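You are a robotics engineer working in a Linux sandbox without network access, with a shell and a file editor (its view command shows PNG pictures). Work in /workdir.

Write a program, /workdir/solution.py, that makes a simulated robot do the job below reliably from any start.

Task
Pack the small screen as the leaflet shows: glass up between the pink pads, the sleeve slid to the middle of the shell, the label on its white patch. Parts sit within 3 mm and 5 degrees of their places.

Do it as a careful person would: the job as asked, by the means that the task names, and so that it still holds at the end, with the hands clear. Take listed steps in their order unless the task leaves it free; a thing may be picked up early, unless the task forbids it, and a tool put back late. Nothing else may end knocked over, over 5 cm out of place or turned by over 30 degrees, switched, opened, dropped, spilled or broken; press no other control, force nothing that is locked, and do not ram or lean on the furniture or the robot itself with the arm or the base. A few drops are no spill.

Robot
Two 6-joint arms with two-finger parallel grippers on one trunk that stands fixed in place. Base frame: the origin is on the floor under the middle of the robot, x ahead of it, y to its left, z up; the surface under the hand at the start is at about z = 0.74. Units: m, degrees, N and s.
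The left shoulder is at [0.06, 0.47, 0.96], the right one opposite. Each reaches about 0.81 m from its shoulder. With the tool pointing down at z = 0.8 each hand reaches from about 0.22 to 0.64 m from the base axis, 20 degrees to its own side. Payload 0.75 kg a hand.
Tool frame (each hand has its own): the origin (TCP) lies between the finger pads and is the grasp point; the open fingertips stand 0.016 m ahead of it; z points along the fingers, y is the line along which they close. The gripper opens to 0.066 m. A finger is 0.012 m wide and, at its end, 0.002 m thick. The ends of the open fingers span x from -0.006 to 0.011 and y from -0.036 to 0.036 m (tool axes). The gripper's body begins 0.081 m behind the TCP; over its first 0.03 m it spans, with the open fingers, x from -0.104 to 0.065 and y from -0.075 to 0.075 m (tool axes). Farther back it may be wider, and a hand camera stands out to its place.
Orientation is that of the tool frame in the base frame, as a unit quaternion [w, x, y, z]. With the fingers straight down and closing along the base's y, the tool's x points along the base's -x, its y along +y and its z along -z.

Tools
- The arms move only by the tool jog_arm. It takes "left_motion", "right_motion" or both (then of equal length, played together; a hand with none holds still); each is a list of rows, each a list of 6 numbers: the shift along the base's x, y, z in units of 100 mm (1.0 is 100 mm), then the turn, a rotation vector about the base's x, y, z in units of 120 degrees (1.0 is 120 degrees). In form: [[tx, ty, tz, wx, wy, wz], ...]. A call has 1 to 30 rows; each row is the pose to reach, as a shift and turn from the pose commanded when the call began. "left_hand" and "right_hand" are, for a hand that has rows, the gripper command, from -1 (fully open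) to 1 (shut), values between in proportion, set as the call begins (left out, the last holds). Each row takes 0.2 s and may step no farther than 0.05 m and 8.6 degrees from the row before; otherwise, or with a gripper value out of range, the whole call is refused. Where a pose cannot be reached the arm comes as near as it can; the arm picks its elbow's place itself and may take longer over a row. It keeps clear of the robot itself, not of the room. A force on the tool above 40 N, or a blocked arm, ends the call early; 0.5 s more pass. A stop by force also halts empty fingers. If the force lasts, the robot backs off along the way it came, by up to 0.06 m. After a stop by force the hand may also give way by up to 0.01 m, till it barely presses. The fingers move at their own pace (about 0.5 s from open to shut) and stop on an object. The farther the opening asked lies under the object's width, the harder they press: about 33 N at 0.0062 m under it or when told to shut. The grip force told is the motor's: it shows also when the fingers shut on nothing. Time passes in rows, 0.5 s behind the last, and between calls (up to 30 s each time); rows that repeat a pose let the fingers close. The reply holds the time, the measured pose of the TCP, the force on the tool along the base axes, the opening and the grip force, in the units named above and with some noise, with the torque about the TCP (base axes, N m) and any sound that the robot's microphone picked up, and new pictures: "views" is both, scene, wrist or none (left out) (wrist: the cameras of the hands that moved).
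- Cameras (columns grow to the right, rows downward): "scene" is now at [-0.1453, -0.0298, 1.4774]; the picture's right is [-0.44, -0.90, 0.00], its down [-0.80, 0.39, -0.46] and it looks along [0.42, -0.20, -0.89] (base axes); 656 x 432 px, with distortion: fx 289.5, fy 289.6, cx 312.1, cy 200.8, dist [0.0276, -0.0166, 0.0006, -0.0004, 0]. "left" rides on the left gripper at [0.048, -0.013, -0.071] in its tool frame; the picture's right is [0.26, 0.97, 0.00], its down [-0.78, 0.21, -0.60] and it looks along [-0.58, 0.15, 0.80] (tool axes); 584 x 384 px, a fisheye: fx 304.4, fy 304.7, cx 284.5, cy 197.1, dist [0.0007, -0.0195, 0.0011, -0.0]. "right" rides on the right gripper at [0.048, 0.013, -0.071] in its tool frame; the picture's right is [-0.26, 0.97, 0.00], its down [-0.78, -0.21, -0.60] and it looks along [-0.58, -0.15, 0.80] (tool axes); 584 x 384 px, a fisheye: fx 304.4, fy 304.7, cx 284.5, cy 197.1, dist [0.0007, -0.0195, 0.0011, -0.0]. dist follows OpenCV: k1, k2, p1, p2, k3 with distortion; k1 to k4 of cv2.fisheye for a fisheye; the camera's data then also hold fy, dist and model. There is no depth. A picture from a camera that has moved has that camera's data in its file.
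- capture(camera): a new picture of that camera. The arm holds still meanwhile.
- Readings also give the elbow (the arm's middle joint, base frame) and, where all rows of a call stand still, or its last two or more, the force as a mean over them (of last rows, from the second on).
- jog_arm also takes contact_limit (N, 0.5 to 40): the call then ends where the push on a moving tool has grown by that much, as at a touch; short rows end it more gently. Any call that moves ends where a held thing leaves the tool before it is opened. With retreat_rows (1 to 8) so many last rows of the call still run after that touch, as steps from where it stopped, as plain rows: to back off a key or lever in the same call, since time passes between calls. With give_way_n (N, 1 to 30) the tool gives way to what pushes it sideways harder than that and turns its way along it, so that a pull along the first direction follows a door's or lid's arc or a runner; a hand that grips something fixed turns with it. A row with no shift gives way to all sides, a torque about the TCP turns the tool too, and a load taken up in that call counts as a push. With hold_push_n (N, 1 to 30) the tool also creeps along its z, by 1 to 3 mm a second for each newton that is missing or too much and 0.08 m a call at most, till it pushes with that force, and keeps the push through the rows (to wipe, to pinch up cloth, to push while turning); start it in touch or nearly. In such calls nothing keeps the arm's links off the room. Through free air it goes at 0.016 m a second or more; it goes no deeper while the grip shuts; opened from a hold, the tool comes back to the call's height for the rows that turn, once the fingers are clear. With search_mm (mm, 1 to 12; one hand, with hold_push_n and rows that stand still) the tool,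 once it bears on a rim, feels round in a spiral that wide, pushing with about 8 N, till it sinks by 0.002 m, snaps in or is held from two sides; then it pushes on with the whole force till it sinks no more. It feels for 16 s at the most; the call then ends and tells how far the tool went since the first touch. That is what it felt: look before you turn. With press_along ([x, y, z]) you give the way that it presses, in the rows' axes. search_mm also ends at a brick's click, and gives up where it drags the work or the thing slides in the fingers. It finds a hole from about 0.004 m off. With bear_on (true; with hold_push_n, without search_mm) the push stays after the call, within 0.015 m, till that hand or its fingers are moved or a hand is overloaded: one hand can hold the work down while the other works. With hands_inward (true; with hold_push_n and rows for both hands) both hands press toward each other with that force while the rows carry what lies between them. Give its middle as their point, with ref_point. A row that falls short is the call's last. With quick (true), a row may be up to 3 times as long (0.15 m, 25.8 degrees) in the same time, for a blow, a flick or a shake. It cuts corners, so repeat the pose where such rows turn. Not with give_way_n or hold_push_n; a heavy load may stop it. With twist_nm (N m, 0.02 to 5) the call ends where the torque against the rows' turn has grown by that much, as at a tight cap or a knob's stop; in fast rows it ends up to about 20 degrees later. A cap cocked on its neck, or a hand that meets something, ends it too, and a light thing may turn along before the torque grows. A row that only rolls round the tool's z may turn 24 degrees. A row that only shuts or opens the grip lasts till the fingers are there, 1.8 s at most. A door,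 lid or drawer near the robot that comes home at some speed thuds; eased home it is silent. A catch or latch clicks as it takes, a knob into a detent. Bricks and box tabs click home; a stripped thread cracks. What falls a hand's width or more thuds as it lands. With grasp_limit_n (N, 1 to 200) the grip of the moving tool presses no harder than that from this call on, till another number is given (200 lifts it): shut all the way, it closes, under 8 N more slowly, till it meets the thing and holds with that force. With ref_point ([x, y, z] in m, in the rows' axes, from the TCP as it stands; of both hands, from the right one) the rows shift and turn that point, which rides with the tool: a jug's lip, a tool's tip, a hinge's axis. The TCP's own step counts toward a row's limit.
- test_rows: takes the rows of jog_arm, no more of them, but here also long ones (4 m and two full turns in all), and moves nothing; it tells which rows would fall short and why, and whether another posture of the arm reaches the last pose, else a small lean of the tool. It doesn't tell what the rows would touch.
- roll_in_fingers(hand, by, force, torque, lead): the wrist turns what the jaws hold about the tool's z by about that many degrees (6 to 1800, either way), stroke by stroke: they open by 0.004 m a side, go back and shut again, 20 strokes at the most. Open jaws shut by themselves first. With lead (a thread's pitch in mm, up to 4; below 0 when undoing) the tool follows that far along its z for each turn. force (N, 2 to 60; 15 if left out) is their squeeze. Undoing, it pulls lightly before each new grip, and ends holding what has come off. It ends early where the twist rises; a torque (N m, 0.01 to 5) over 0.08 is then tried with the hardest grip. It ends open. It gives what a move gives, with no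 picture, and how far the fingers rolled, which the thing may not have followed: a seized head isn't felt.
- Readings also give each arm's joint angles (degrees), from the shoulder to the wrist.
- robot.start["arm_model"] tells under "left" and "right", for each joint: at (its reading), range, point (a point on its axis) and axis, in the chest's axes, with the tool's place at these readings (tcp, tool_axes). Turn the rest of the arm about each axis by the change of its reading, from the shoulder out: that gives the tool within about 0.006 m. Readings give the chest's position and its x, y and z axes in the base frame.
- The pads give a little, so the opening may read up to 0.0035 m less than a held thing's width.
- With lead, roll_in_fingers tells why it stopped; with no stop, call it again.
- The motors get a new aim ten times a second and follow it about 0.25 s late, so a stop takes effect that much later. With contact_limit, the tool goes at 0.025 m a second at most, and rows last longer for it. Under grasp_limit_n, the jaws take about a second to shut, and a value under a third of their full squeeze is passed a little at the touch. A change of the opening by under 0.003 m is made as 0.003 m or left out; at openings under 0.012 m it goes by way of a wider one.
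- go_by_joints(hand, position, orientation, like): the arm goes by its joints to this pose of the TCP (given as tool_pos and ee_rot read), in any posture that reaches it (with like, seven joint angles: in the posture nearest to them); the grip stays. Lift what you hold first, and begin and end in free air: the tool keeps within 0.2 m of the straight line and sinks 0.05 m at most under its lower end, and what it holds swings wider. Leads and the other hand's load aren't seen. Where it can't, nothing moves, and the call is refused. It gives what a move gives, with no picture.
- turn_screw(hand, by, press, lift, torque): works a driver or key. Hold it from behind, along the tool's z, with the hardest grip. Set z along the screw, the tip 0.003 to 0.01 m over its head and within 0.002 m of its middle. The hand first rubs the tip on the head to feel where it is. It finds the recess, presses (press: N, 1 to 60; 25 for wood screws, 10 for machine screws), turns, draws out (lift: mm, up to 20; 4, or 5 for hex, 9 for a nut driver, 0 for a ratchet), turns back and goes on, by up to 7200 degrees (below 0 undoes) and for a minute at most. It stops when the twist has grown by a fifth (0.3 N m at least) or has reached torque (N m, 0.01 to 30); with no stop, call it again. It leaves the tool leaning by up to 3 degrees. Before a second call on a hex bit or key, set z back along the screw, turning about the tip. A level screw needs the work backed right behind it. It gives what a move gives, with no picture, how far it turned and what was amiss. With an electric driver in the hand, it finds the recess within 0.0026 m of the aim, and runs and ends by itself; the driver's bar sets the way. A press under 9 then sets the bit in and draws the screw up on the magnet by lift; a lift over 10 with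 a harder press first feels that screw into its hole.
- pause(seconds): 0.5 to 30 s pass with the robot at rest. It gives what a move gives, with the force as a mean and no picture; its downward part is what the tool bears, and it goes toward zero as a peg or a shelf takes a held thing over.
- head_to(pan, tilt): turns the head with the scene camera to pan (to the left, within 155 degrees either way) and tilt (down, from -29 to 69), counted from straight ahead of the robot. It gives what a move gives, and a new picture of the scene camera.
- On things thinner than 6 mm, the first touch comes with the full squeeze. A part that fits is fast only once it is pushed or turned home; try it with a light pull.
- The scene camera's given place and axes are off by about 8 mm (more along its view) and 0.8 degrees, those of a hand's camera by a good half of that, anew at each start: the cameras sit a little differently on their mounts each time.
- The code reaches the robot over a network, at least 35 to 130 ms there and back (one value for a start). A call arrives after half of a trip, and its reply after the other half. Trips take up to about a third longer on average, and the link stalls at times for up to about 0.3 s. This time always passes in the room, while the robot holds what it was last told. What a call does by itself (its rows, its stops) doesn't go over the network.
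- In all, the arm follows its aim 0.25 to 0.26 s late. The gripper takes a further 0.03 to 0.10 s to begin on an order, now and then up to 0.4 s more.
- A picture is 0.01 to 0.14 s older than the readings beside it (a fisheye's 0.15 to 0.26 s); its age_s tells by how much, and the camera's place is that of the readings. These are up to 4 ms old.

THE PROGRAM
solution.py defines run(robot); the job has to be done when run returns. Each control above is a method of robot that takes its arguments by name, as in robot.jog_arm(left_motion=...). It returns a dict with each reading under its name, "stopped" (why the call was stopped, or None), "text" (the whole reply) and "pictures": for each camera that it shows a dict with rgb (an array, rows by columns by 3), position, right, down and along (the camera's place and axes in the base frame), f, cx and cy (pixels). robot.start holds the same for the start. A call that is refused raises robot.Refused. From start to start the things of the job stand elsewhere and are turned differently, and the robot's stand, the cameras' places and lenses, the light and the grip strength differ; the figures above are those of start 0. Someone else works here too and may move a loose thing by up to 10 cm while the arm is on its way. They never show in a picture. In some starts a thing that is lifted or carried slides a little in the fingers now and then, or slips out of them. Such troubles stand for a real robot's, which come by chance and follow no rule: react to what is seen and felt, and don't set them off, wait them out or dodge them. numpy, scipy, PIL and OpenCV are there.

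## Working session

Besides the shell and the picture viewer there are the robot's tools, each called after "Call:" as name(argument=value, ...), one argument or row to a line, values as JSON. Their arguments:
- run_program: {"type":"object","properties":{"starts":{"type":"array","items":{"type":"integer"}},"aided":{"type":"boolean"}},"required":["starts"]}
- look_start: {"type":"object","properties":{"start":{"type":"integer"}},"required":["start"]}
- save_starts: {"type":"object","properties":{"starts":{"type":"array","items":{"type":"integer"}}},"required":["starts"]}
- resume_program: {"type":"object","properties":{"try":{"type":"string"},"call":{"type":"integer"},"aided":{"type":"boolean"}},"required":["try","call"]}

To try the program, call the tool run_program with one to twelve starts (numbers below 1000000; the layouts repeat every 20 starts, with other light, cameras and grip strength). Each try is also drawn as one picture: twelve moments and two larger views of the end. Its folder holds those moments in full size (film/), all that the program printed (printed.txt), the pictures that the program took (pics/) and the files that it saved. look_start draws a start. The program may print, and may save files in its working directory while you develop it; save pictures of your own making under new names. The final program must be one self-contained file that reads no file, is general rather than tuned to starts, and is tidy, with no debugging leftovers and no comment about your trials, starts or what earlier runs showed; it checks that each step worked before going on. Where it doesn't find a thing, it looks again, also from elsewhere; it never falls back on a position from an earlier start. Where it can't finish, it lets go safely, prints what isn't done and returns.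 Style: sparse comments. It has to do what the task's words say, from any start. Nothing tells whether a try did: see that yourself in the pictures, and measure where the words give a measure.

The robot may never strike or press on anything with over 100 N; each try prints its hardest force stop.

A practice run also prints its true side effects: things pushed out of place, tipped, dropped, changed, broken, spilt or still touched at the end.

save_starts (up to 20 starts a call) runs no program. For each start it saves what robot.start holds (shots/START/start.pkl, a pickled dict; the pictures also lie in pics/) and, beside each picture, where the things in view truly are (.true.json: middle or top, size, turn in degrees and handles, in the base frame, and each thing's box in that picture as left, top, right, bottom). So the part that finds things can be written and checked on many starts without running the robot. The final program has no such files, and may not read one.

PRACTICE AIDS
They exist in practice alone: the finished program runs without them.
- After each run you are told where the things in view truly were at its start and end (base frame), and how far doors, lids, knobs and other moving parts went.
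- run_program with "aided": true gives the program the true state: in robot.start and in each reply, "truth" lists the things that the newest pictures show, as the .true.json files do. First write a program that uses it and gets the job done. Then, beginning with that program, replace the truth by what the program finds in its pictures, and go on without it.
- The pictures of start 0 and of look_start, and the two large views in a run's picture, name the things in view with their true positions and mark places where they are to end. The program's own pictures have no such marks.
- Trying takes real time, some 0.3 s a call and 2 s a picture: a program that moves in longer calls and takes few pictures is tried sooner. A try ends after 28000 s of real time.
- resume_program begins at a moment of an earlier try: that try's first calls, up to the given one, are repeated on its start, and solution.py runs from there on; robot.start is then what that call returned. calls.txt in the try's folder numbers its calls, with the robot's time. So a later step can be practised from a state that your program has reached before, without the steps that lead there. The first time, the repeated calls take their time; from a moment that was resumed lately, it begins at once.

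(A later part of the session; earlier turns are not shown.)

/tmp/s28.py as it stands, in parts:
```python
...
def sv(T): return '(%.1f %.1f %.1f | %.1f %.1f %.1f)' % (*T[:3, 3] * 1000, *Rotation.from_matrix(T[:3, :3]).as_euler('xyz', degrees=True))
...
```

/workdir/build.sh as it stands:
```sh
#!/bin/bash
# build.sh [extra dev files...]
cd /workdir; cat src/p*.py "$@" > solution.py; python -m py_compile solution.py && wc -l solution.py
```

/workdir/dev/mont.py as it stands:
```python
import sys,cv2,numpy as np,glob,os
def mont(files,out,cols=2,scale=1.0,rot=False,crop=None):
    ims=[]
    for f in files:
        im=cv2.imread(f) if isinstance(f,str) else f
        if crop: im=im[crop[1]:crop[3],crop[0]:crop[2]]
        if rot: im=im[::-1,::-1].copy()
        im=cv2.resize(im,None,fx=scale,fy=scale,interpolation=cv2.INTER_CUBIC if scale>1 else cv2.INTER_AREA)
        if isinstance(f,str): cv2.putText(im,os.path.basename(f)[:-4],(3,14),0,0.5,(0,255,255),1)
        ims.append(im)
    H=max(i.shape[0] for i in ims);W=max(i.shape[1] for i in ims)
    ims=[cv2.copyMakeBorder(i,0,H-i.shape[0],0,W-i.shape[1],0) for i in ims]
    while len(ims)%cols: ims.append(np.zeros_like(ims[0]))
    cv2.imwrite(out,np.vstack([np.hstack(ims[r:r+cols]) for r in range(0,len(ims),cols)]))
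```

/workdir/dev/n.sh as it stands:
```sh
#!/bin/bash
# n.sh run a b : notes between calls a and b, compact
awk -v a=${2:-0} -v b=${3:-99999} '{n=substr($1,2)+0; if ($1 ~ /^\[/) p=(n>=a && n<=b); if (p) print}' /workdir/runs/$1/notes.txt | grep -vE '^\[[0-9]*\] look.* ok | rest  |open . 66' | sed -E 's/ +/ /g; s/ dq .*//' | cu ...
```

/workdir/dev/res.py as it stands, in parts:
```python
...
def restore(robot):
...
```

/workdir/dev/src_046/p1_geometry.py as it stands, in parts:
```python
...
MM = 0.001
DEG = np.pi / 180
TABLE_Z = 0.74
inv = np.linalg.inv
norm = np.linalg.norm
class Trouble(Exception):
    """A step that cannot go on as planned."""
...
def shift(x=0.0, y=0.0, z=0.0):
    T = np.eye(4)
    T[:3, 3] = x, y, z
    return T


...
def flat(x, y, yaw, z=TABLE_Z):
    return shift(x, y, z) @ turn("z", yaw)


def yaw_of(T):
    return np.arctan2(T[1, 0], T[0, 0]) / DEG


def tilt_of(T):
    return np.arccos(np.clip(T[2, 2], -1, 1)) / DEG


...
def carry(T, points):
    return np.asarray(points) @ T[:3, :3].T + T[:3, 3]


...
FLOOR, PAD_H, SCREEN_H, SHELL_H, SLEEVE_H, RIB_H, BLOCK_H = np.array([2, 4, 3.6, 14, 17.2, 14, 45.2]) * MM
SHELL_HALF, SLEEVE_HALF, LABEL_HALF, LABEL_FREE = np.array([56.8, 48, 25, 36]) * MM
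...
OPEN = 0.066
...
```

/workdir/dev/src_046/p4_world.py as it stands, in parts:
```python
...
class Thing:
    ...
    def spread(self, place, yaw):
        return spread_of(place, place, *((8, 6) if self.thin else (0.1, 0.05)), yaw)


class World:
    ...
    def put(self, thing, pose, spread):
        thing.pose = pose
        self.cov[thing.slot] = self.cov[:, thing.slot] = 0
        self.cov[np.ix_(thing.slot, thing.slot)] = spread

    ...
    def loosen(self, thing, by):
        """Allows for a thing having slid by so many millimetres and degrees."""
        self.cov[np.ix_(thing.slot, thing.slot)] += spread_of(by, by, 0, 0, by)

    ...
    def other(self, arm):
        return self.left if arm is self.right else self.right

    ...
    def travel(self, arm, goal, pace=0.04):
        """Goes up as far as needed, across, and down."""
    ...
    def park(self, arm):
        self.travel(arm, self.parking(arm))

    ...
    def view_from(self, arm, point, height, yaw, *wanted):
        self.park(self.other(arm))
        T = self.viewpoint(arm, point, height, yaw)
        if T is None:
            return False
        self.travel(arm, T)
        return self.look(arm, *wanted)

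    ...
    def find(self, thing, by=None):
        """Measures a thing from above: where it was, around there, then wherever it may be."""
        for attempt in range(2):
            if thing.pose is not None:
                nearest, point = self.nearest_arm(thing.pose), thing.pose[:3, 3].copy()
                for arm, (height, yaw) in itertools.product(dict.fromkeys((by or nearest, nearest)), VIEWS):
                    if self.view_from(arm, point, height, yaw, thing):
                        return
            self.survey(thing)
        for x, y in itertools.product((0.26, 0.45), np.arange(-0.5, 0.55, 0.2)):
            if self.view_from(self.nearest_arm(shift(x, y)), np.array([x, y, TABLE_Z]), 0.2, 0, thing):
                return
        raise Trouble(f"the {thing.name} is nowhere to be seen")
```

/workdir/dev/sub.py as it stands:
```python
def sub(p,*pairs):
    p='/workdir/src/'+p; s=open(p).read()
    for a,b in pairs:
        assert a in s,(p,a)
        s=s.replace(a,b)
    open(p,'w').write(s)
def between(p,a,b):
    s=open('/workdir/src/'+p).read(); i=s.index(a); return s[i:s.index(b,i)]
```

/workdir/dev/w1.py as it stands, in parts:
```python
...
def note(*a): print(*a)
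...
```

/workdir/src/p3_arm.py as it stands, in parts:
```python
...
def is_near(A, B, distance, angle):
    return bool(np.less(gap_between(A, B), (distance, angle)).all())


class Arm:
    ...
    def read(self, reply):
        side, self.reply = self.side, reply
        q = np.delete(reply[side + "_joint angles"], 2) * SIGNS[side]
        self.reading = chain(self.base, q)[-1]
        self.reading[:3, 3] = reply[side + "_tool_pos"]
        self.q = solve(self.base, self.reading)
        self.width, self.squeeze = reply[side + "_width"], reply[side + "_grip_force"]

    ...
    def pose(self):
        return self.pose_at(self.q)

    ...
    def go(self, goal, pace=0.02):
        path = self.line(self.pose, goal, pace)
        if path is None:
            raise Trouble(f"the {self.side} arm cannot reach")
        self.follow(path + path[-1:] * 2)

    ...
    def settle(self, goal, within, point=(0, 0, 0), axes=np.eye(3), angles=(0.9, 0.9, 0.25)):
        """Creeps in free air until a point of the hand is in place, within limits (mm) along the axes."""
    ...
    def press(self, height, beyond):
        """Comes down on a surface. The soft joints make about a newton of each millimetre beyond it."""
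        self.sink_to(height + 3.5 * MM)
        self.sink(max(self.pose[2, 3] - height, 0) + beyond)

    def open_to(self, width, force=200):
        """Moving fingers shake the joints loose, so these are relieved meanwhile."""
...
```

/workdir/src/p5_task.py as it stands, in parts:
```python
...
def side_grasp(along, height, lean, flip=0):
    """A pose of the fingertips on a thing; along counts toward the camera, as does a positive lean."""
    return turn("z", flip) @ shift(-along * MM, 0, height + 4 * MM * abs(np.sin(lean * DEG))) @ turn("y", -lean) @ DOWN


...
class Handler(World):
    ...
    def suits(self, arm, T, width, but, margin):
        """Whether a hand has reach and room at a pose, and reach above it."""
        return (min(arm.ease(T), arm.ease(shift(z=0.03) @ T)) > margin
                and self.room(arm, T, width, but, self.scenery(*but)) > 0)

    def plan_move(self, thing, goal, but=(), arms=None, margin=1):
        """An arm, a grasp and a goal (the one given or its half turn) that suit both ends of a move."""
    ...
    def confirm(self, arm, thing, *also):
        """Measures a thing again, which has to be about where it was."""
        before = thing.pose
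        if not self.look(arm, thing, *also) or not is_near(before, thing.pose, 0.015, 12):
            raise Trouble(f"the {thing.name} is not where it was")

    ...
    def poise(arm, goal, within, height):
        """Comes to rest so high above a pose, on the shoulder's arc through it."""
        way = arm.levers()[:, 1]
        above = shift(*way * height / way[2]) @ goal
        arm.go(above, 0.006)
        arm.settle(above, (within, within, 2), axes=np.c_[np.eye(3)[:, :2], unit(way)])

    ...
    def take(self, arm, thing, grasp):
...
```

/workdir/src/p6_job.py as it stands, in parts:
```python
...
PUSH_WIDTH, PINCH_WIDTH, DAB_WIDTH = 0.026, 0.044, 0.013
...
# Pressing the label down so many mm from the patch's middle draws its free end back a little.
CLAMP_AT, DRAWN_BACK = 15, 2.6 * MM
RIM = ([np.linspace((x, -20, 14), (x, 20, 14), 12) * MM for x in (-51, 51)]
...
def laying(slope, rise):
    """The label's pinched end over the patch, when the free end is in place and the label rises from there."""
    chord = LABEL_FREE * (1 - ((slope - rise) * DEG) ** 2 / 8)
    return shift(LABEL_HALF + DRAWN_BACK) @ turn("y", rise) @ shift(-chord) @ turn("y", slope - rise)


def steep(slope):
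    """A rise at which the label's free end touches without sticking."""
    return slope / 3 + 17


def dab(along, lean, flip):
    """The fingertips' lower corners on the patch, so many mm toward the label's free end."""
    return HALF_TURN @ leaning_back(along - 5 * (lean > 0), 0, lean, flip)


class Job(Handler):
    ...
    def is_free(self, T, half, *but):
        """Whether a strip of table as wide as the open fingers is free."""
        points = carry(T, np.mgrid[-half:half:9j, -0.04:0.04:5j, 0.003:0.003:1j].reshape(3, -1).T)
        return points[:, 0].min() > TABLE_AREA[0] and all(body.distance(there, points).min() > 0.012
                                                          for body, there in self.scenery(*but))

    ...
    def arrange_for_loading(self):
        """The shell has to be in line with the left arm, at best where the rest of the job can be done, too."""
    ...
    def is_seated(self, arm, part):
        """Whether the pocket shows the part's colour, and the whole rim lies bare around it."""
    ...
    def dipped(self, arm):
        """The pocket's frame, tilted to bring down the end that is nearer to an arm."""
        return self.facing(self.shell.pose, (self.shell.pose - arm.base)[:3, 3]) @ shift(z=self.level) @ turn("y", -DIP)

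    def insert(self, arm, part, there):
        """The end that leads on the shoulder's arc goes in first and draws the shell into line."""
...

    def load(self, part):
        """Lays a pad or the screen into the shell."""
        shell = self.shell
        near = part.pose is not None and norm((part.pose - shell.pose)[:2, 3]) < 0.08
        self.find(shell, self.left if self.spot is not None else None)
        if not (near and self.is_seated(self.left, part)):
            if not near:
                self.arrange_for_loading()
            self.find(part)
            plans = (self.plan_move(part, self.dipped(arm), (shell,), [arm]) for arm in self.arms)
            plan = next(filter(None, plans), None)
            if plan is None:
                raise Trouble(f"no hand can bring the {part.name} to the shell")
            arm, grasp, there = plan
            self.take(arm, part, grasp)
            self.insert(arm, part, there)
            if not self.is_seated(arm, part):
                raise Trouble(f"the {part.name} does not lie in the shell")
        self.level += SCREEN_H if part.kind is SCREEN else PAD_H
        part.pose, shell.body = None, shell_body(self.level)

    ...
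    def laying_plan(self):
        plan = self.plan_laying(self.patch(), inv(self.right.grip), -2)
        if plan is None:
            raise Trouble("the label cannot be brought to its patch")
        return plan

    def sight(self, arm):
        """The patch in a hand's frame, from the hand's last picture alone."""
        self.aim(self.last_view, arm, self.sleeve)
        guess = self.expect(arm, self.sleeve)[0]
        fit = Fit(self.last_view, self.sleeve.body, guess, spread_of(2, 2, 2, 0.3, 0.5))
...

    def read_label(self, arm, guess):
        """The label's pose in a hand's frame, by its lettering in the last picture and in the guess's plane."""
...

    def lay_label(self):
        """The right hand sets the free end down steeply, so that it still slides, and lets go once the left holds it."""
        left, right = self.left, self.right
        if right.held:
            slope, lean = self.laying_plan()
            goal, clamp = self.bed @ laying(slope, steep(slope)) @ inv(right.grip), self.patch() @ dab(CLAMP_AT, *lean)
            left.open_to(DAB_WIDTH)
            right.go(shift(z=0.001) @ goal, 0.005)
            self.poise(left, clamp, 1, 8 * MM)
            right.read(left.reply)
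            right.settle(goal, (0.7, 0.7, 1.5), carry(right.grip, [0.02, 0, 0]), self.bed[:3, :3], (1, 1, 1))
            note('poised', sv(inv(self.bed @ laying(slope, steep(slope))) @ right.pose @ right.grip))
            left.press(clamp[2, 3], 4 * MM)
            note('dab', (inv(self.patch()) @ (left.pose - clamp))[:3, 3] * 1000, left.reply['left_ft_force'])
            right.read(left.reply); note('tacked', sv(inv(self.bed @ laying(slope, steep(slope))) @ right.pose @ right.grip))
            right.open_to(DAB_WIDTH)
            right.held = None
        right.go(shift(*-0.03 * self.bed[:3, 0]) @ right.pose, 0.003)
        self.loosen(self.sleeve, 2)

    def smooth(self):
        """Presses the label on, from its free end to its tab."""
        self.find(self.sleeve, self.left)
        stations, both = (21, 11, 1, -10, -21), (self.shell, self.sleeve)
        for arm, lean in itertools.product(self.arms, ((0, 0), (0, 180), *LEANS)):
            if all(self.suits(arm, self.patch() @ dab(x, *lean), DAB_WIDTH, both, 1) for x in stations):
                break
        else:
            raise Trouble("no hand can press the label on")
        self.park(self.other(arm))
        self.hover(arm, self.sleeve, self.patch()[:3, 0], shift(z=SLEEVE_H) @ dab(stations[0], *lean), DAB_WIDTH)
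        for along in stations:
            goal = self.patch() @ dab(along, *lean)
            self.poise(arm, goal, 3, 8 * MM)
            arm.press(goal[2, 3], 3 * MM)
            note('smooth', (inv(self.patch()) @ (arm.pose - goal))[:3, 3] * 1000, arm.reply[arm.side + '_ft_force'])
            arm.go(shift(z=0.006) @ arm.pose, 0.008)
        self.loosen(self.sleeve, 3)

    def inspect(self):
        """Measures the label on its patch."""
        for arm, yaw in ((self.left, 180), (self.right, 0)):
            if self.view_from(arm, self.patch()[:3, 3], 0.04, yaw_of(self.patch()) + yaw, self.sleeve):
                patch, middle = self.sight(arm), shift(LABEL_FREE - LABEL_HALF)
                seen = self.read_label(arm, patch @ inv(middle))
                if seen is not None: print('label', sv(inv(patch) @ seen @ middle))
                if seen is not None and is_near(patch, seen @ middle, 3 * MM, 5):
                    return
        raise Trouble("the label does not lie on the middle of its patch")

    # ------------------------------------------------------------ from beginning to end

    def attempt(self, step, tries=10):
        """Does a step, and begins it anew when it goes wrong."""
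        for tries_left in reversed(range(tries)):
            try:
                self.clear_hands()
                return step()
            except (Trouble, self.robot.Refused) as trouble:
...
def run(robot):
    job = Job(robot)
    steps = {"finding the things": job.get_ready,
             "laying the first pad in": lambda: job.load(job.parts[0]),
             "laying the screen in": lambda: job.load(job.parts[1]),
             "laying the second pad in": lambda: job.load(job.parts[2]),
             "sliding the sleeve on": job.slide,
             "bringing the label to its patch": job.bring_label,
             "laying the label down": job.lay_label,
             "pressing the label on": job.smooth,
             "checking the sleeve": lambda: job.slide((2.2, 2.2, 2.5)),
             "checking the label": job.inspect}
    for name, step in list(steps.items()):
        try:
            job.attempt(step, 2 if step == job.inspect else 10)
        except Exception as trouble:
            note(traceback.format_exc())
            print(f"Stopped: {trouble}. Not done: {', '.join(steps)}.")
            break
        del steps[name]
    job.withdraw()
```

View /workdir/v/a.png

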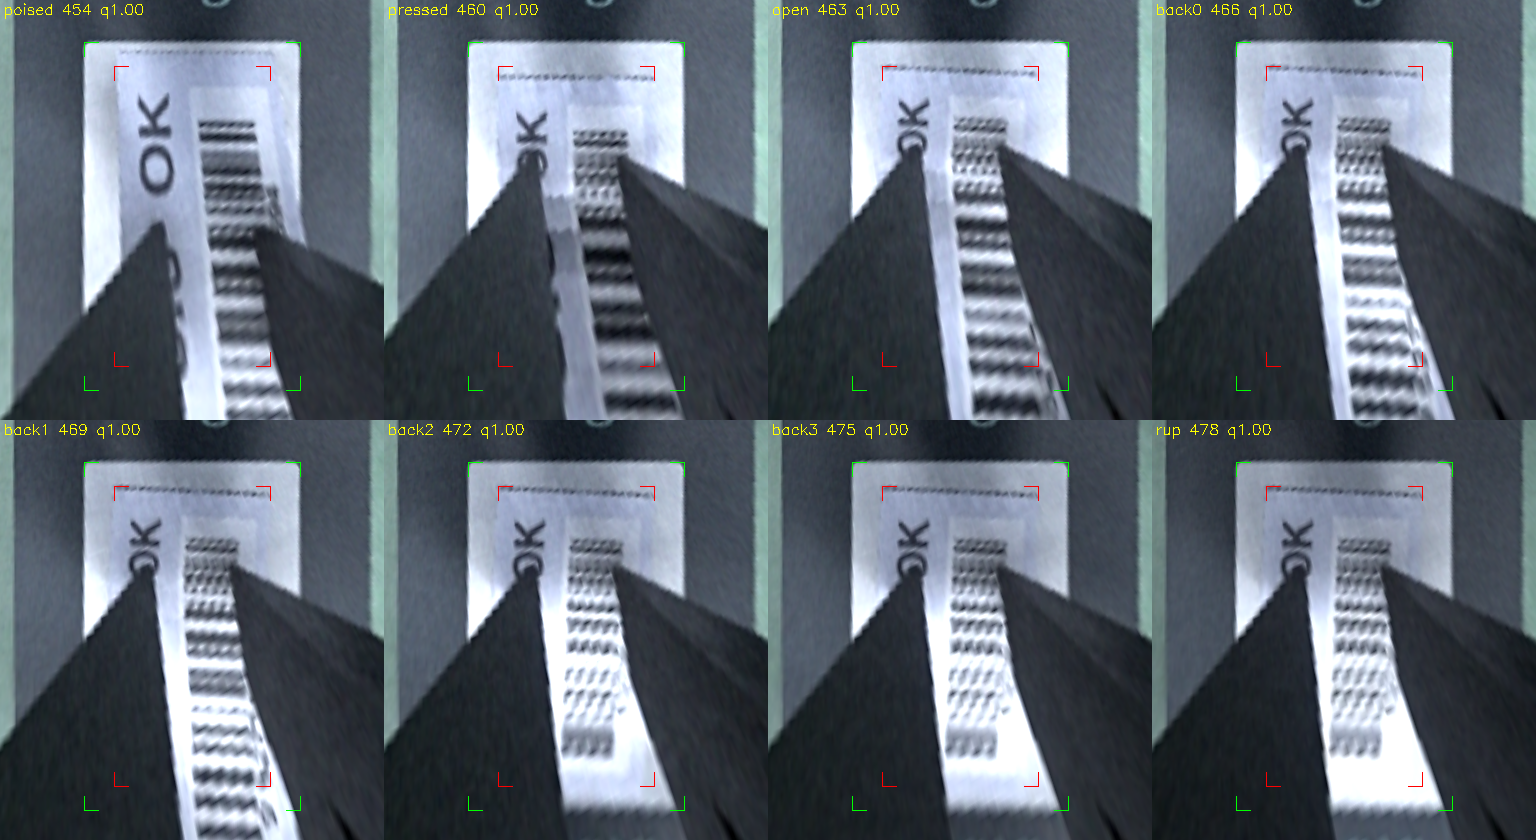

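```bash
cd /workdir; cat > dev/e1.py <<'EOF'
exec(open('/workdir/dev/sub.py').read())
f='p6_job.py'
sub(f,(between(f,'    def lay_label','    def smooth'),'''    def lay_label(self):
        """The right hand sets the free end down steeply, so that it still slides, and lets go once the left holds it."""
        left, right, (slope, lean) = self.left, self.right, self.laying_plan()
        goal, clamp = self.bed @ laying(slope, steep(slope)) @ inv(right.grip), self.patch() @ dab(CLAMP_AT, *lean)
        left.open_to(DAB_WIDTH)
        if right.held:
            right.go(shift(z=0.001) @ goal, 0.005)
        self.poise(left, clamp, 1, 8 * MM)
        if right.held:
            right.read(left.reply)
            right.settle(goal, (0.7, 0.7, 1.5), carry(right.grip, [0.02, 0, 0]), self.bed[:3, :3], (1, 1, 1))
            note('poised', sv(inv(self.bed @ laying(slope, steep(slope))) @ right.pose @ right.grip))
            left.press(clamp[2, 3], 4 * MM)
            note('dab', (inv(self.patch()) @ (left.pose - clamp))[:3, 3] * 1000, left.reply['left_ft_force'])
            right.read(left.reply); note('tacked', sv(inv(self.bed @ laying(slope, steep(slope))) @ right.pose @ right.grip))
            right.open_to(DAB_WIDTH)
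            right.held = None
        left.press(clamp[2, 3], 3 * MM)
        note('dab', (inv(self.patch()) @ (left.pose - clamp))[:3, 3] * 1000, left.reply['left_ft_force'])
        right.go(shift(*carry(self.bed, [-0.035, 0, 0.008]) - self.bed[:3, 3]) @ right.pose, 0.003)
        left.go(shift(z=0.045) @ self.patch() @ dab(40, *lean), 0.01)
        left.open_to(OPEN)
        self.loosen(self.sleeve, 3)
        self.confirm(left, self.sleeve)
        if not self.label_shows(left, 8 * MM, 10):
            raise Trouble("the label has not stayed on its patch")

'''),
(between(f,'    def inspect','    # ------------------------------------------------------------ from beg'),'''    def label_shows(self, arm, distance, angle):
        """Whether the last picture shows the label so near to its place."""
        patch, middle = self.sight(arm), shift(LABEL_FREE - LABEL_HALF)
        seen = self.read_label(arm, patch @ inv(middle))
        if seen is not None: print('label', sv(inv(patch) @ seen @ middle))
        return seen is not None and is_near(patch, seen @ middle, distance, angle)

    def inspect(self):
        for arm, yaw in ((self.left, 180), (self.right, 0)):
            if (self.view_from(arm, self.patch()[:3, 3], 0.04, yaw_of(self.patch()) + yaw, self.sleeve)
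                    and self.label_shows(arm, 3 * MM, 5)):
                return
        raise Trouble("the label does not lie on the middle of its patch")

'''),
('2 if step == job.inspect else 10','3 if step in (job.lay_label, job.inspect) else 10'),
('2.6 * MM','3.3 * MM'))
EOF
python dev/e1.py; cd dev; ./n.sh 056_start49 60 125 | cut -c1-130 | tail -32
```

```text
[61] settle r 1 off (-1.6 1.4 -1.4 | -0.5 -0.3 -0.0)
[62] sink r 1 off -0.5 moved (2.6 -2.0 4.9 | 0.5 0.7 0.0)
[64] open r 0.0 -> 55.9 f 8.1 moved [0.44 0.24 0.46]
[67] load shell q 0.98 n 120 inn (0.0 0.1 0.5 | -0.0 -0.4 0.2) grip (-25.7 -0.0 3.6 | 179.9 -0.6 179.9)
[71] load shell q 1.00 n 120 inn (-0.0 -0.0 0.0 | 0.0 0.1 0.0) grip (-25.7 -0.0 3.5 | 179.9 -0.6 179.9)
[71] r sleeve q 1.00 n 119 d 244 chi 1.4 inn (0.2 -0.1 -0.5 | -0.4 -0.1 0.1) (322.1 -162.2 740.0 | -0.0 -0.0 37.2)
[73] settle r 1 off (-0.0 0.3 -1.2 | -0.1 -0.0 -0.2)
[75] sink r 2 off -0.6 moved (-2.4 -1.9 6.7 | 0.3 -0.5 -0.0)
[79] r sleeve q 1.00 n 179 d 253 chi 0.9 inn (-0.1 -0.2 0.1 | -0.3 0.2 0.0) (322.2 -162.1 740.0 | -0.0 -0.0 37.2)
[79] r shell q 0.96 n 135 d 137 chi 2.2 inn (0.5 0.0 0.1 | -0.3 0.4 -0.2) (300.2 -11.4 740.0 | -0.0 0.0 -73.4)
[84] l first pad q 1.00 n 172 d 206 chi 0.9 inn (4.3 11.7 4.5 | 0.1 0.4 -2.7) (506.1 127.9 754.4 | 0.1 0.5 129.3)
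[88] l first pad q 1.00 n 173 d 148 chi 0.9 inn (0.3 -0.5 -0.0 | 0.0 0.2 0.1) (504.3 129.2 754.5 | 0.0 0.3 129.5)
[91] l first pad q 1.00 n 173 d 124 chi 0.6 inn (0.2 -0.1 -0.0 | 0.0 0.1 0.1) (503.9 129.5 754.4 | 0.0 0.2 129.6)
[94] settle l 2 off (-0.2 0.2 1.1 | 0.1 0.2 -0.1)
[98] sink l 4 off 1.4 moved (-0.2 0.5 0.5 | -0.2 -0.1 0.3)
[100] open l 46.0 -> 46.4 f 1.5 moved [-0.09 0.1 0.2 ]
[103] load first pad q 1.00 n 144 inn (-0.8 0.1 0.2 | -0.0 0.3 -0.1) grip (-2.6 -0.1 0.4 | 179.9 0.1 180.0)
[108] load first pad q 0.01 n 167 inn (-0.0 0.0 0.0 | -0.0 0.0 -0.0) grip FAILED
[108] l sleeve q 1.00 n 172 d 235 chi 9.9 inn (-1.8 1.4 2.6 | -0.4 0.2 0.7) (319.8 -160.3 740.0 | -0.0 -0.0 37.8)
[108] look left ['shell', 'first pad'] MISSING q 0.36 n 47 (267.4 -16.6 768.6 | 179.7 4.7 106.8)
[108] TROUBLE the shell is not where it was
[114] l sleeve q 1.00 n 76 d 266 chi 1.8 inn (-1.0 -1.1 -0.1 | -0.9 0.0 0.3) (319.4 -160.1 740.0 | -0.0 -0.0 37.9)
[114] look left ['shell'] MISSING q 0.45 n 84 (257.8 -9.7 850.1 | 179.9 0.1 180.0)
[117] l sleeve q 1.00 n 87 d 288 chi 0.9 inn (0.1 -0.5 1.2 | -0.4 0.2 0.1) (319.4 -160.2 740.0 | -0.0 -0.0 37.9)
[117] look left ['shell'] MISSING q 0.46 n 83 (255.5 -58.1 922.2 | -180.0 -0.2 -130.4)
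[121] look left ['shell'] MISSING q 0.47 n 83 (256.5 38.1 920.2 | -179.9 0.2 130.2)
```

```bash
cd /workdir/dev; python show.py 056_start49 103 108 114 s=0.9 c=3 raw o=b; python show.py 056_start52 200-298 s=0.3 c=9 raw o=c >/dev/null; ./n.sh 056_start52 150 220 | cut -c1-130 | grep -B12 -A8 -m1 TROUBLE; grep -n "" ../runs/056_start49/calls.txt | sed -n 104,110p | cut -c1-150
```

```text
[103, 108, 114]
[151] l screen q 0.93 n 363 d 139 chi 3.2 inn (-0.5 -0.0 0.3 | -0.6 -0.4 0.0) (327.8 224.3 753.3 | -0.0 0.2 3.3)
[154] l screen q 0.89 n 344 d 116 chi 0.3 inn (0.0 -0.0 0.1 | -0.0 -0.1 -0.0) (327.9 224.2 753.3 | -0.1 0.1 3.3)
[159] settle l 4 off (0.2 -0.4 1.1 | 0.2 0.2 -0.1)
[161] sink l 2 off 0.6 moved (-0.2 0.1 1.3 | -0.1 0.1 -0.0)
[163] open l 0.0 -> 48.5 f 7.7 moved [-0.06 1.5 -0.47]
[166] load screen q 0.91 n 241 inn (0.2 0.1 0.5 | 0.0 -0.0 0.2) grip (-2.2 -0.1 -2.8 | 179.8 -0.3 179.8)
[169] TROUBLE the left arm was stopped: stopped in row 3 (left hand): the held thing left the tool; the commanded pose is now the 
[175] l shell q 0.95 n 64 d 211 chi 1.0 inn (-0.5 0.0 0.8 | -1.4 -0.1 0.1) (298.0 -27.5 740.0 | 0.0 -0.0 -64.7)
[178] l shell q 0.97 n 65 d 148 chi 2.4 inn (-0.4 0.4 -1.1 | 0.4 -0.6 -0.4) (297.9 -27.4 740.0 | 0.0 -0.0 -64.7)
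[178] seat screen share 0.18 1.00/12 0.97/12 0.00/12 1.00/12 0.00/6 1.00/12
[183] r shell q 0.94 n 51 d 248 chi 2.8 inn (1.1 -0.0 1.4 | -1.4 -0.6 -0.2) (298.2 -27.5 740.0 | 0.0 -0.0 -64.7)
[183] r screen q 0.91 n 503 d 227 chi 22.9 inn (-3.7 -7.2 -21.5 | 23.4 5.8 -0.2) (263.0 -43.0 749.2 | 22.9 0.4 -64.7)
[183] TROUBLE no hand can bring the screen to the shell
[188] l screen q 0.88 n 393 d 193 chi 2.9 inn (0.1 0.1 -1.1 | 1.5 0.2 0.0) (262.9 -43.1 748.7 | 23.9 0.5 -64.7)
[188] l shell q 0.96 n 69 d 211 chi 0.7 inn (0.0 -0.1 0.5 | -0.1 -0.3 0.0) (297.8 -27.7 740.0 | 0.0 -0.0 -64.7)
104:104 161.3 s jog_arm
105:105 165.8 s jog_arm
106:106 167.6 s jog_arm
107:107 168.6 s pause
108:108 168.7 s capture
109:109 170.6 s jog_arm
110:110 172.7 s jog_arm
```

View /workdir/v/b.png

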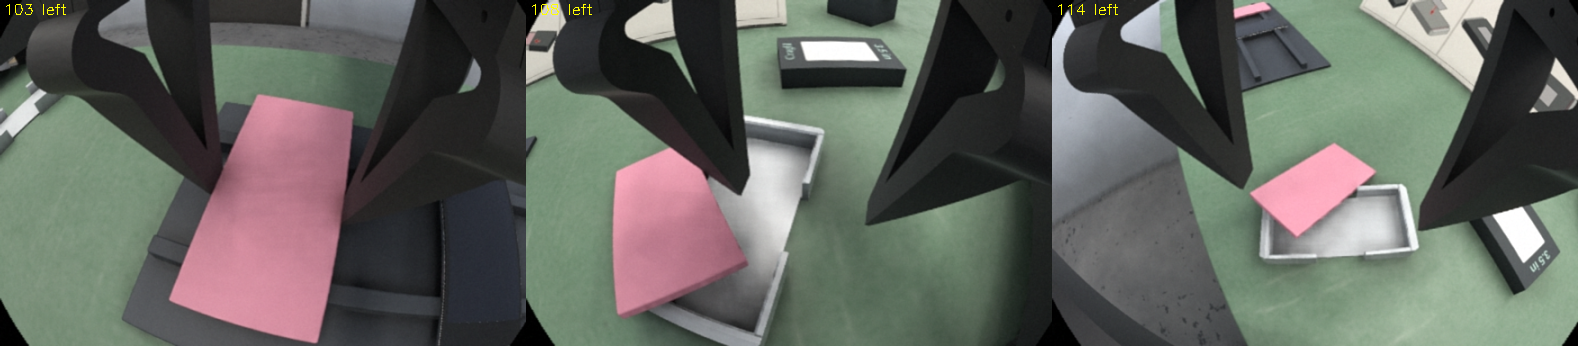

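```bash
cd /workdir; cat > dev/e1.py <<'EOF'
exec(open('/workdir/dev/sub.py').read())
f='p6_job.py'
sub(f,(between(f,'    def load(self','        self.level += '),'''    def drag_clear(self, part):
        """Draws a part that cannot be gripped to the nearest free place, under the fingertips."""
        here = flat(*part.pose[:2, 3], yaw_of(part.pose))
        top = part.pose[2, 3] - TABLE_Z + PAD_H + 8 * MM * np.sin(tilt_of(part.pose) * DEG)
        for distance, bearing in itertools.product(np.arange(0.02, 0.13, 0.01), np.arange(0, 360, 15) * DEG):
            there = shift(distance * np.cos(bearing), distance * np.sin(bearing)) @ here
            if not self.is_free(there, 0.05, part):
                continue
            for arm, yaw, lean in itertools.product(self.arms, (90, -90, 0, 180), (0, 20, -20)):
                start, end = (T @ side_grasp(0, height, lean, yaw) for T, height in ((here, top), (there, PAD_H)))
                if all(self.suits(arm, T, DAB_WIDTH, (part,), 2) for T in (start, end)):
                    self.park(self.other(arm))
                    self.travel(arm, shift(z=0.05) @ start)
                    self.confirm(arm, part)
                    arm.open_to(DAB_WIDTH)
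                    self.poise(arm, start, 3, 8 * MM)
                    arm.press(start[2, 3], 2 * MM)
                    note('drag', distance, bearing / DEG, sv(inv(start) @ arm.pose), arm.reply[arm.side + '_ft_force'])
                    arm.go(shift(z=-4 * MM) @ end, 0.004)
                    note('dragged', sv(inv(end) @ arm.pose), arm.reply[arm.side + '_ft_force'])
                    self.put(part, there, part.spread(20, 15))
                    self.loosen(self.shell, 4)
                    return

    def load(self, part):
        """Lays a pad or the screen into the shell. After a mishap, it may lie on the shell or lean on it."""
        shell = self.shell
        near = part.pose is not None and shell.pose is not None and norm((part.pose - shell.pose)[:2, 3]) < 0.12
        if near:
            self.view_from(self.left, part.pose[:3, 3], 0.11, 0, part)
        self.find(shell, self.left if self.spot is not None else None)
        if not (near and self.is_seated(self.left, part)):
            if not near:
                self.arrange_for_loading()
            self.find(part)
            plans = (self.plan_move(part, self.dipped(arm), (shell,), [arm]) for arm in self.arms)
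            plan = next(filter(None, plans), None)
            if plan is None:
                self.drag_clear(part)
                raise Trouble(f"no hand can bring the {part.name} to the shell")
            arm, grasp, there = plan
            self.take(arm, part, grasp)
            self.insert(arm, part, there)
            if not self.is_seated(arm, part):
                raise Trouble(f"the {part.name} does not lie in the shell")
'''))
f='p4_world.py'
sub(f,('''        """Measures a thing from above: where it was, around there, then wherever it may be."""
''','''        """Measures a thing from above: where it was, around there, then wherever it may be."""
        last = thing.pose
'''),
('''        raise Trouble(f"the {thing.name} is nowhere''','''        self.put(thing, last, thing.spread(20, 10))
        raise Trouble(f"the {thing.name} is nowhere'''))
EOF
python dev/e1.py; cd dev; cat > y9.py <<'EOF'
def run(robot):
    w=restore(robot)
    part=next(p for p in w.parts if p.pose is not None)
    try: w.attempt(lambda: w.load(part),6)
    except Trouble as e: print('gave up',e)
EOF
python res.py 056_start52 188 y9.py; ./n.sh 056_start54 0 900 | grep -B3 -A7 "TROUBLE the left" | cut -c1-130;  ./n.sh 056_start48 0 900 | grep -B2 -A3 "TROUBLE the" | cut -c1-130
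```

```text
1888 solution.py

[72] sink l 1 off -1.7 moved (-1.0 -0.7 3.9 | 0.1 -0.1 0.0)
[74] open l 0.0 -> 56.0 f 9.0 moved [ 0.11 -0.33 -0.1 ]
[77] load shell q 0.81 n 117 inn (0.0 -0.1 -0.2 | 0.1 0.3 -0.1) grip (-25.2 0.1 2.2 | -179.8 0.2 179.9)
[80] TROUBLE the left arm was stopped: stopped in row 20 (left hand): the held thing left the tool; the commanded pose is now the 
[85] l shell q 0.91 n 135 d 210 chi 0.2 inn (-4.5 0.5 0.3 | 0.0 -0.1 -11.8) (400.0 -3.6 740.0 | 0.0 -0.0 -104.3)
[90] r sleeve q 0.85 n 41 d 156 chi 0.7 inn (0.3 0.9 -1.7 | -0.4 -0.8 -0.3) (312.3 -68.1 740.0 | 0.0 0.0 15.9)
[90] r shell q 0.96 n 136 d 159 chi 6.3 inn (-0.8 0.1 -0.2 | 0.5 -1.1 -0.2) (400.5 -2.7 740.0 | 0.0 -0.0 -104.4)
[93] r shell q 0.93 n 136 d 137 chi 2.9 inn (0.5 0.0 -0.3 | 0.0 -0.3 -0.0) (400.4 -2.8 740.0 | 0.0 -0.0 -104.5)
[102] settle r 8 off (0.9 -0.5 -0.6 | 0.2 0.4 -0.0)
[104] sink r 2 off 0.5 moved (0.2 -0.0 3.1 | -0.0 -0.0 -0.0)
[106] open r 0.0 -> 56.0 f 8.4 moved [ 0.52 -0.45 0.91]
[46] l shell q 0.90 n 119 d 212 chi 0.8 inn (-0.4 -0.5 0.1 | 0.5 -0.1 0.0) (255.5 95.6 740.0 | 0.0 -0.0 100.6)
[50] look left ['shell'] MISSING q 0.33 n 46 (260.5 70.2 795.1 | -179.8 -0.1 -79.9)
[50] TROUBLE the shell is not where it was
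[55] l shell q 0.86 n 98 d 260 chi 3457.1 inn (-48.1 -84.0 0.8 | -0.5 0.3 1.0) REJECTED
[55] l shell q 0.86 n 98 d 260 chi 0.8 inn (-5.6 -0.1 0.8 | -0.5 0.3 -0.4) (346.5 64.1 740.0 | -0.0 0.0 101.9)
[58] l first pad q 1.00 n 197 d 211 chi 0.3 inn (5.2 -0.7 2.9 | -0.2 -0.2 1.9) (327.4 263.9 752.9 | -0.2 -0.2 25.9)
--
[108] l screen q 0.89 n 451 d 158 chi 485.7 inn (7.6 -3.1 -14.2 | 2.5 -7.8 1.9) REJECTED
[108] l screen q 0.89 n 451 d 158 chi 0.2 inn (0.6 -2.2 3.2 | -0.3 0.3 1.8) (283.5 349.1 753.2 | -0.3 0.3 25.8)
[108] TROUBLE the screen is not where it was
[111] l sleeve q 1.00 n 75 d 261 chi 0.6 inn (0.3 0.2 0.5 | 0.3 -0.3 -0.1) (353.3 -93.1 740.0 | 0.0 -0.0 31.2)
[111] l shell q 0.95 n 96 d 212 chi 0.3 inn (-0.0 -0.1 0.2 | 0.4 0.0 -0.0) (345.1 67.1 740.0 | -0.0 0.0 101.8)
[114] l screen q 0.74 n 469 d 211 chi 1.4 inn (0.7 -0.1 0.5 | 0.1 0.0 0.0) (284.0 348.8 753.6 | -0.3 0.3 25.8)
```

Call:
resume_program(
  try="056_start52",
  call=188,
)

```text
start 52: the program ran to its end; ended at 659 s after 193 calls; force stops 0; side effects: none; picture: runs/058_start52/film.png
truly, at the start (base frame, m): moulded screen shell middle [0.382, -0.034, 0.747], turned 167.0 degrees; foam pad middle [0.336, 0.126, 0.756], turned 3.0 degrees; small phone screen middle [0.33, 0.221, 0.756], turned 3.0 degrees; foam pad middle [0.325, 0.316, 0.756], turned 3.0 degrees; card sleeve middle [0.43, -0.217, 0.749], turned -169.0 degrees; sleeve label middle [0.53, -0.309, 0.785], turned -34.0 degrees; ribbed pad rest middle [0.33, 0.221, 0.747], turned -87.0 degrees; label block middle [0.552, -0.324, 0.762], turned -124.0 degrees; sleeve leaflet middle [0.631, 0.078, 0.873], turned -70.0 degrees
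truly, at the end (base frame, m): moulded screen shell middle [0.301, -0.03, 0.747], turned -65.0 degrees; foam pad middle [0.301, -0.03, 0.744], turned -64.0 degrees; small phone screen middle [0.262, -0.049, 0.75], turned -65.0 degrees; foam pad middle [0.325, 0.316, 0.756], turned 3.0 degrees; card sleeve middle [0.43, -0.217, 0.749], turned -169.0 degrees; sleeve label middle [0.53, -0.309, 0.785], turned -34.0 degrees; ribbed pad rest middle [0.33, 0.221, 0.747], turned -87.0 degrees; label block middle [0.552, -0.324, 0.762], turned -124.0 degrees; sleeve leaflet middle [0.631, 0.078, 0.873], turned -70.0 degrees
TROUBLE no hand can bring the screen to the shell
TROUBLE no hand can bring the screen to the shell
TROUBLE no hand can bring the screen to the shell
TROUBLE no hand can bring the screen to the shell
TROUBLE no hand can bring the screen to the shell
TROUBLE no hand can bring the screen to the shell
gave up no hand can bring the screen to the shell
```

```bash
cd /workdir/dev; ./n.sh 058_start52 188 260 | cut -c1-130 | grep -vE "settle|sink| sleeve | block " | head -30; python res.py 056_start49 108 y9.py
```

```text
[191] l shell q 0.91 n 80 d 236 chi 1.4 inn (-0.2 -0.5 0.7 | -0.2 -0.3 -0.0) (297.8 -27.7 740.0 | 0.0 -0.0 -64.7)
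[191] l screen q 0.85 n 524 d 213 chi 2.8 inn (-0.1 -0.2 -0.7 | 0.5 0.4 0.1) (262.4 -43.1 748.3 | 23.9 0.6 -64.6)
[194] l screen q 0.87 n 391 d 192 chi 0.7 inn (-0.2 -0.0 -0.2 | 0.3 -0.1 -0.1) (262.4 -43.1 748.3 | 24.0 0.5 -64.7)
[194] l shell q 0.94 n 68 d 211 chi 0.4 inn (-0.1 0.0 0.3 | -0.5 -0.1 -0.0) (297.3 -27.8 740.0 | -0.0 -0.0 -64.7)
[197] l screen q 0.92 n 279 d 130 chi 0.7 inn (-0.1 -0.1 -0.0 | -0.3 -0.4 0.1) (262.3 -43.1 748.2 | 23.9 0.5 -64.7)
[197] l shell q 0.94 n 54 d 149 chi 0.7 inn (0.1 -0.0 -0.0 | -0.9 -0.1 0.1) (297.3 -27.8 740.0 | -0.0 -0.0 -64.7)
[197] seat screen share 0.15 0.80/10 1.00/6 0.33/12 1.00/9 0.00/7 1.00/12
[202] r shell q 0.95 n 62 d 232 chi 2.3 inn (0.2 -0.6 0.4 | 0.3 -0.5 -0.0) (297.3 -27.8 740.0 | -0.0 -0.0 -64.7)
[202] r screen q 0.88 n 477 d 209 chi 1.9 inn (-0.0 -0.1 1.0 | -0.1 0.1 0.1) (262.4 -43.0 748.5 | 23.9 0.5 -64.7)
[207] l shell q 1.00 n 53 d 170 chi 0.9 inn (-0.4 0.3 -0.3 | 0.5 -0.7 -0.2) (297.3 -27.6 740.0 | -0.0 -0.0 -64.7)
[207] l screen q 0.98 n 329 d 156 chi 1.7 inn (-0.2 -0.2 -0.4 | -0.3 -0.3 0.1) (262.1 -42.7 748.5 | 23.8 0.5 -64.6)
[208] open l 13.0 -> 13.2 f 0.0 moved [0.25 0.33 0.19]
[212] drag 0.06 239.99999999999997 (-0.5 1.9 0.1 | -0.8 0.2 -0.1) [-2.1, 1.9, 3.4]
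[214] dragged (-1.2 -1.8 1.0 | 0.0 0.0 0.0) [-3.4, 8.0, 1.6]
[214] TROUBLE no hand can bring the screen to the shell
[221] l screen q 1.00 n 310 d 194 chi 23.2 inn (-32.6 48.5 7.6 | 22.5 0.1 -0.0) (262.1 -44.9 747.3 | 22.1 -0.1 -64.7)
[225] l shell q 0.97 n 67 d 209 chi 1.9 inn (0.4 0.3 1.3 | -0.6 -0.3 -0.1) (297.7 -27.6 740.0 | -0.0 -0.0 -64.7)
[228] l screen q 0.92 n 290 d 130 chi 2.6 inn (-1.7 0.0 0.3 | 0.8 0.1 -0.1) (261.6 -44.0 747.4 | 22.5 0.2 -64.6)
[228] l shell q 0.98 n 54 d 149 chi 1.0 inn (-0.1 0.1 -0.4 | -0.6 -0.2 -0.0) (297.8 -28.0 740.0 | -0.0 -0.0 -64.6)
[228] seat screen share 0.15 0.90/10 1.00/5 0.33/12 1.00/10 0.00/6 1.00/12
[233] r shell q 0.90 n 59 d 233 chi 0.7 inn (-0.3 0.1 -0.5 | -0.3 -0.4 -0.2) (297.5 -27.8 740.0 | -0.0 -0.0 -64.6)
[233] r screen q 0.85 n 477 d 209 chi 1.8 inn (0.0 0.0 1.2 | 0.5 0.3 0.0) (261.4 -43.9 748.1 | 22.6 0.3 -64.5)
[238] l shell q 1.00 n 54 d 170 chi 0.8 inn (0.1 0.3 0.1 | 0.4 -0.8 -0.2) (297.6 -27.7 740.0 | -0.0 -0.0 -64.6)
[238] l screen q 0.95 n 330 d 155 chi 0.8 inn (-0.1 -0.2 -0.1 | -0.2 -0.1 0.0) (261.3 -43.8 748.1 | 22.6 0.3 -64.5)
[239] open l 13.0 -> 12.7 f 0.0 moved [-0.08 0.91 0.11]
[244] drag 0.049999999999999996 239.99999999999997 (-0.2 0.1 0.8 | -0.6 0.2 -0.3) [-2.4, 3.7, 3.3]
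[246] dragged (-1.8 -2.1 1.5 | 0.4 -0.1 0.2) [-0.2, 1.2, 1.3]
[246] TROUBLE no hand can bring the screen to the shell
[253] l screen q 0.99 n 353 d 193 chi 19.3 inn (-26.4 40.9 7.0 | 21.5 0.0 -0.0) (261.8 -45.9 746.8 | 21.2 -0.1 -64.6)
[258] l shell q 0.94 n 68 d 209 chi 0.6 inn (0.3 0.7 0.4 | -0.5 -0.4 -0.1) (298.4 -27.6 740.0 | -0.0 -0.0 -64.5)
1888 solution.py
```

Call:
resume_program(
  try="056_start49",
  call=108,
)

```text
start 49: the program ran to its end; ended at 259 s after 80 calls; force stops 0; side effects: none; picture: runs/059_start49/film.png
truly, at the start (base frame, m): moulded screen shell middle [0.453, -0.025, 0.747], turned -167.0 degrees; foam pad middle [0.508, 0.13, 0.756], turned -50.0 degrees; small phone screen middle [0.581, 0.192, 0.756], turned -50.0 degrees; foam pad middle [0.653, 0.253, 0.756], turned -50.0 degrees; card sleeve middle [0.325, -0.16, 0.749], turned -142.0 degrees; sleeve label middle [0.339, -0.321, 0.785], turned -11.0 degrees; label block middle [0.365, -0.327, 0.762], turned -101.0 degrees; sleeve leaflet middle [0.64, -0.161, 0.873], turned -140.0 degrees; ribbed pad rest middle [0.581, 0.192, 0.747], turned -140.0 degrees
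truly, at the end (base frame, m): moulded screen shell middle [0.299, -0.006, 0.747], turned 107.0 degrees; foam pad middle [0.298, -0.006, 0.744], turned 107.0 degrees; small phone screen middle [0.581, 0.192, 0.756], turned -50.0 degrees; foam pad middle [0.653, 0.253, 0.756], turned -50.0 degrees; card sleeve middle [0.325, -0.16, 0.749], turned -142.0 degrees; sleeve label middle [0.339, -0.321, 0.785], turned -11.0 degrees; label block middle [0.365, -0.327, 0.762], turned -101.0 degrees; ribbed pad rest middle [0.581, 0.192, 0.747], turned -140.0 degrees; sleeve leaflet middle [0.64, -0.161, 0.873], turned -140.0 degrees
```

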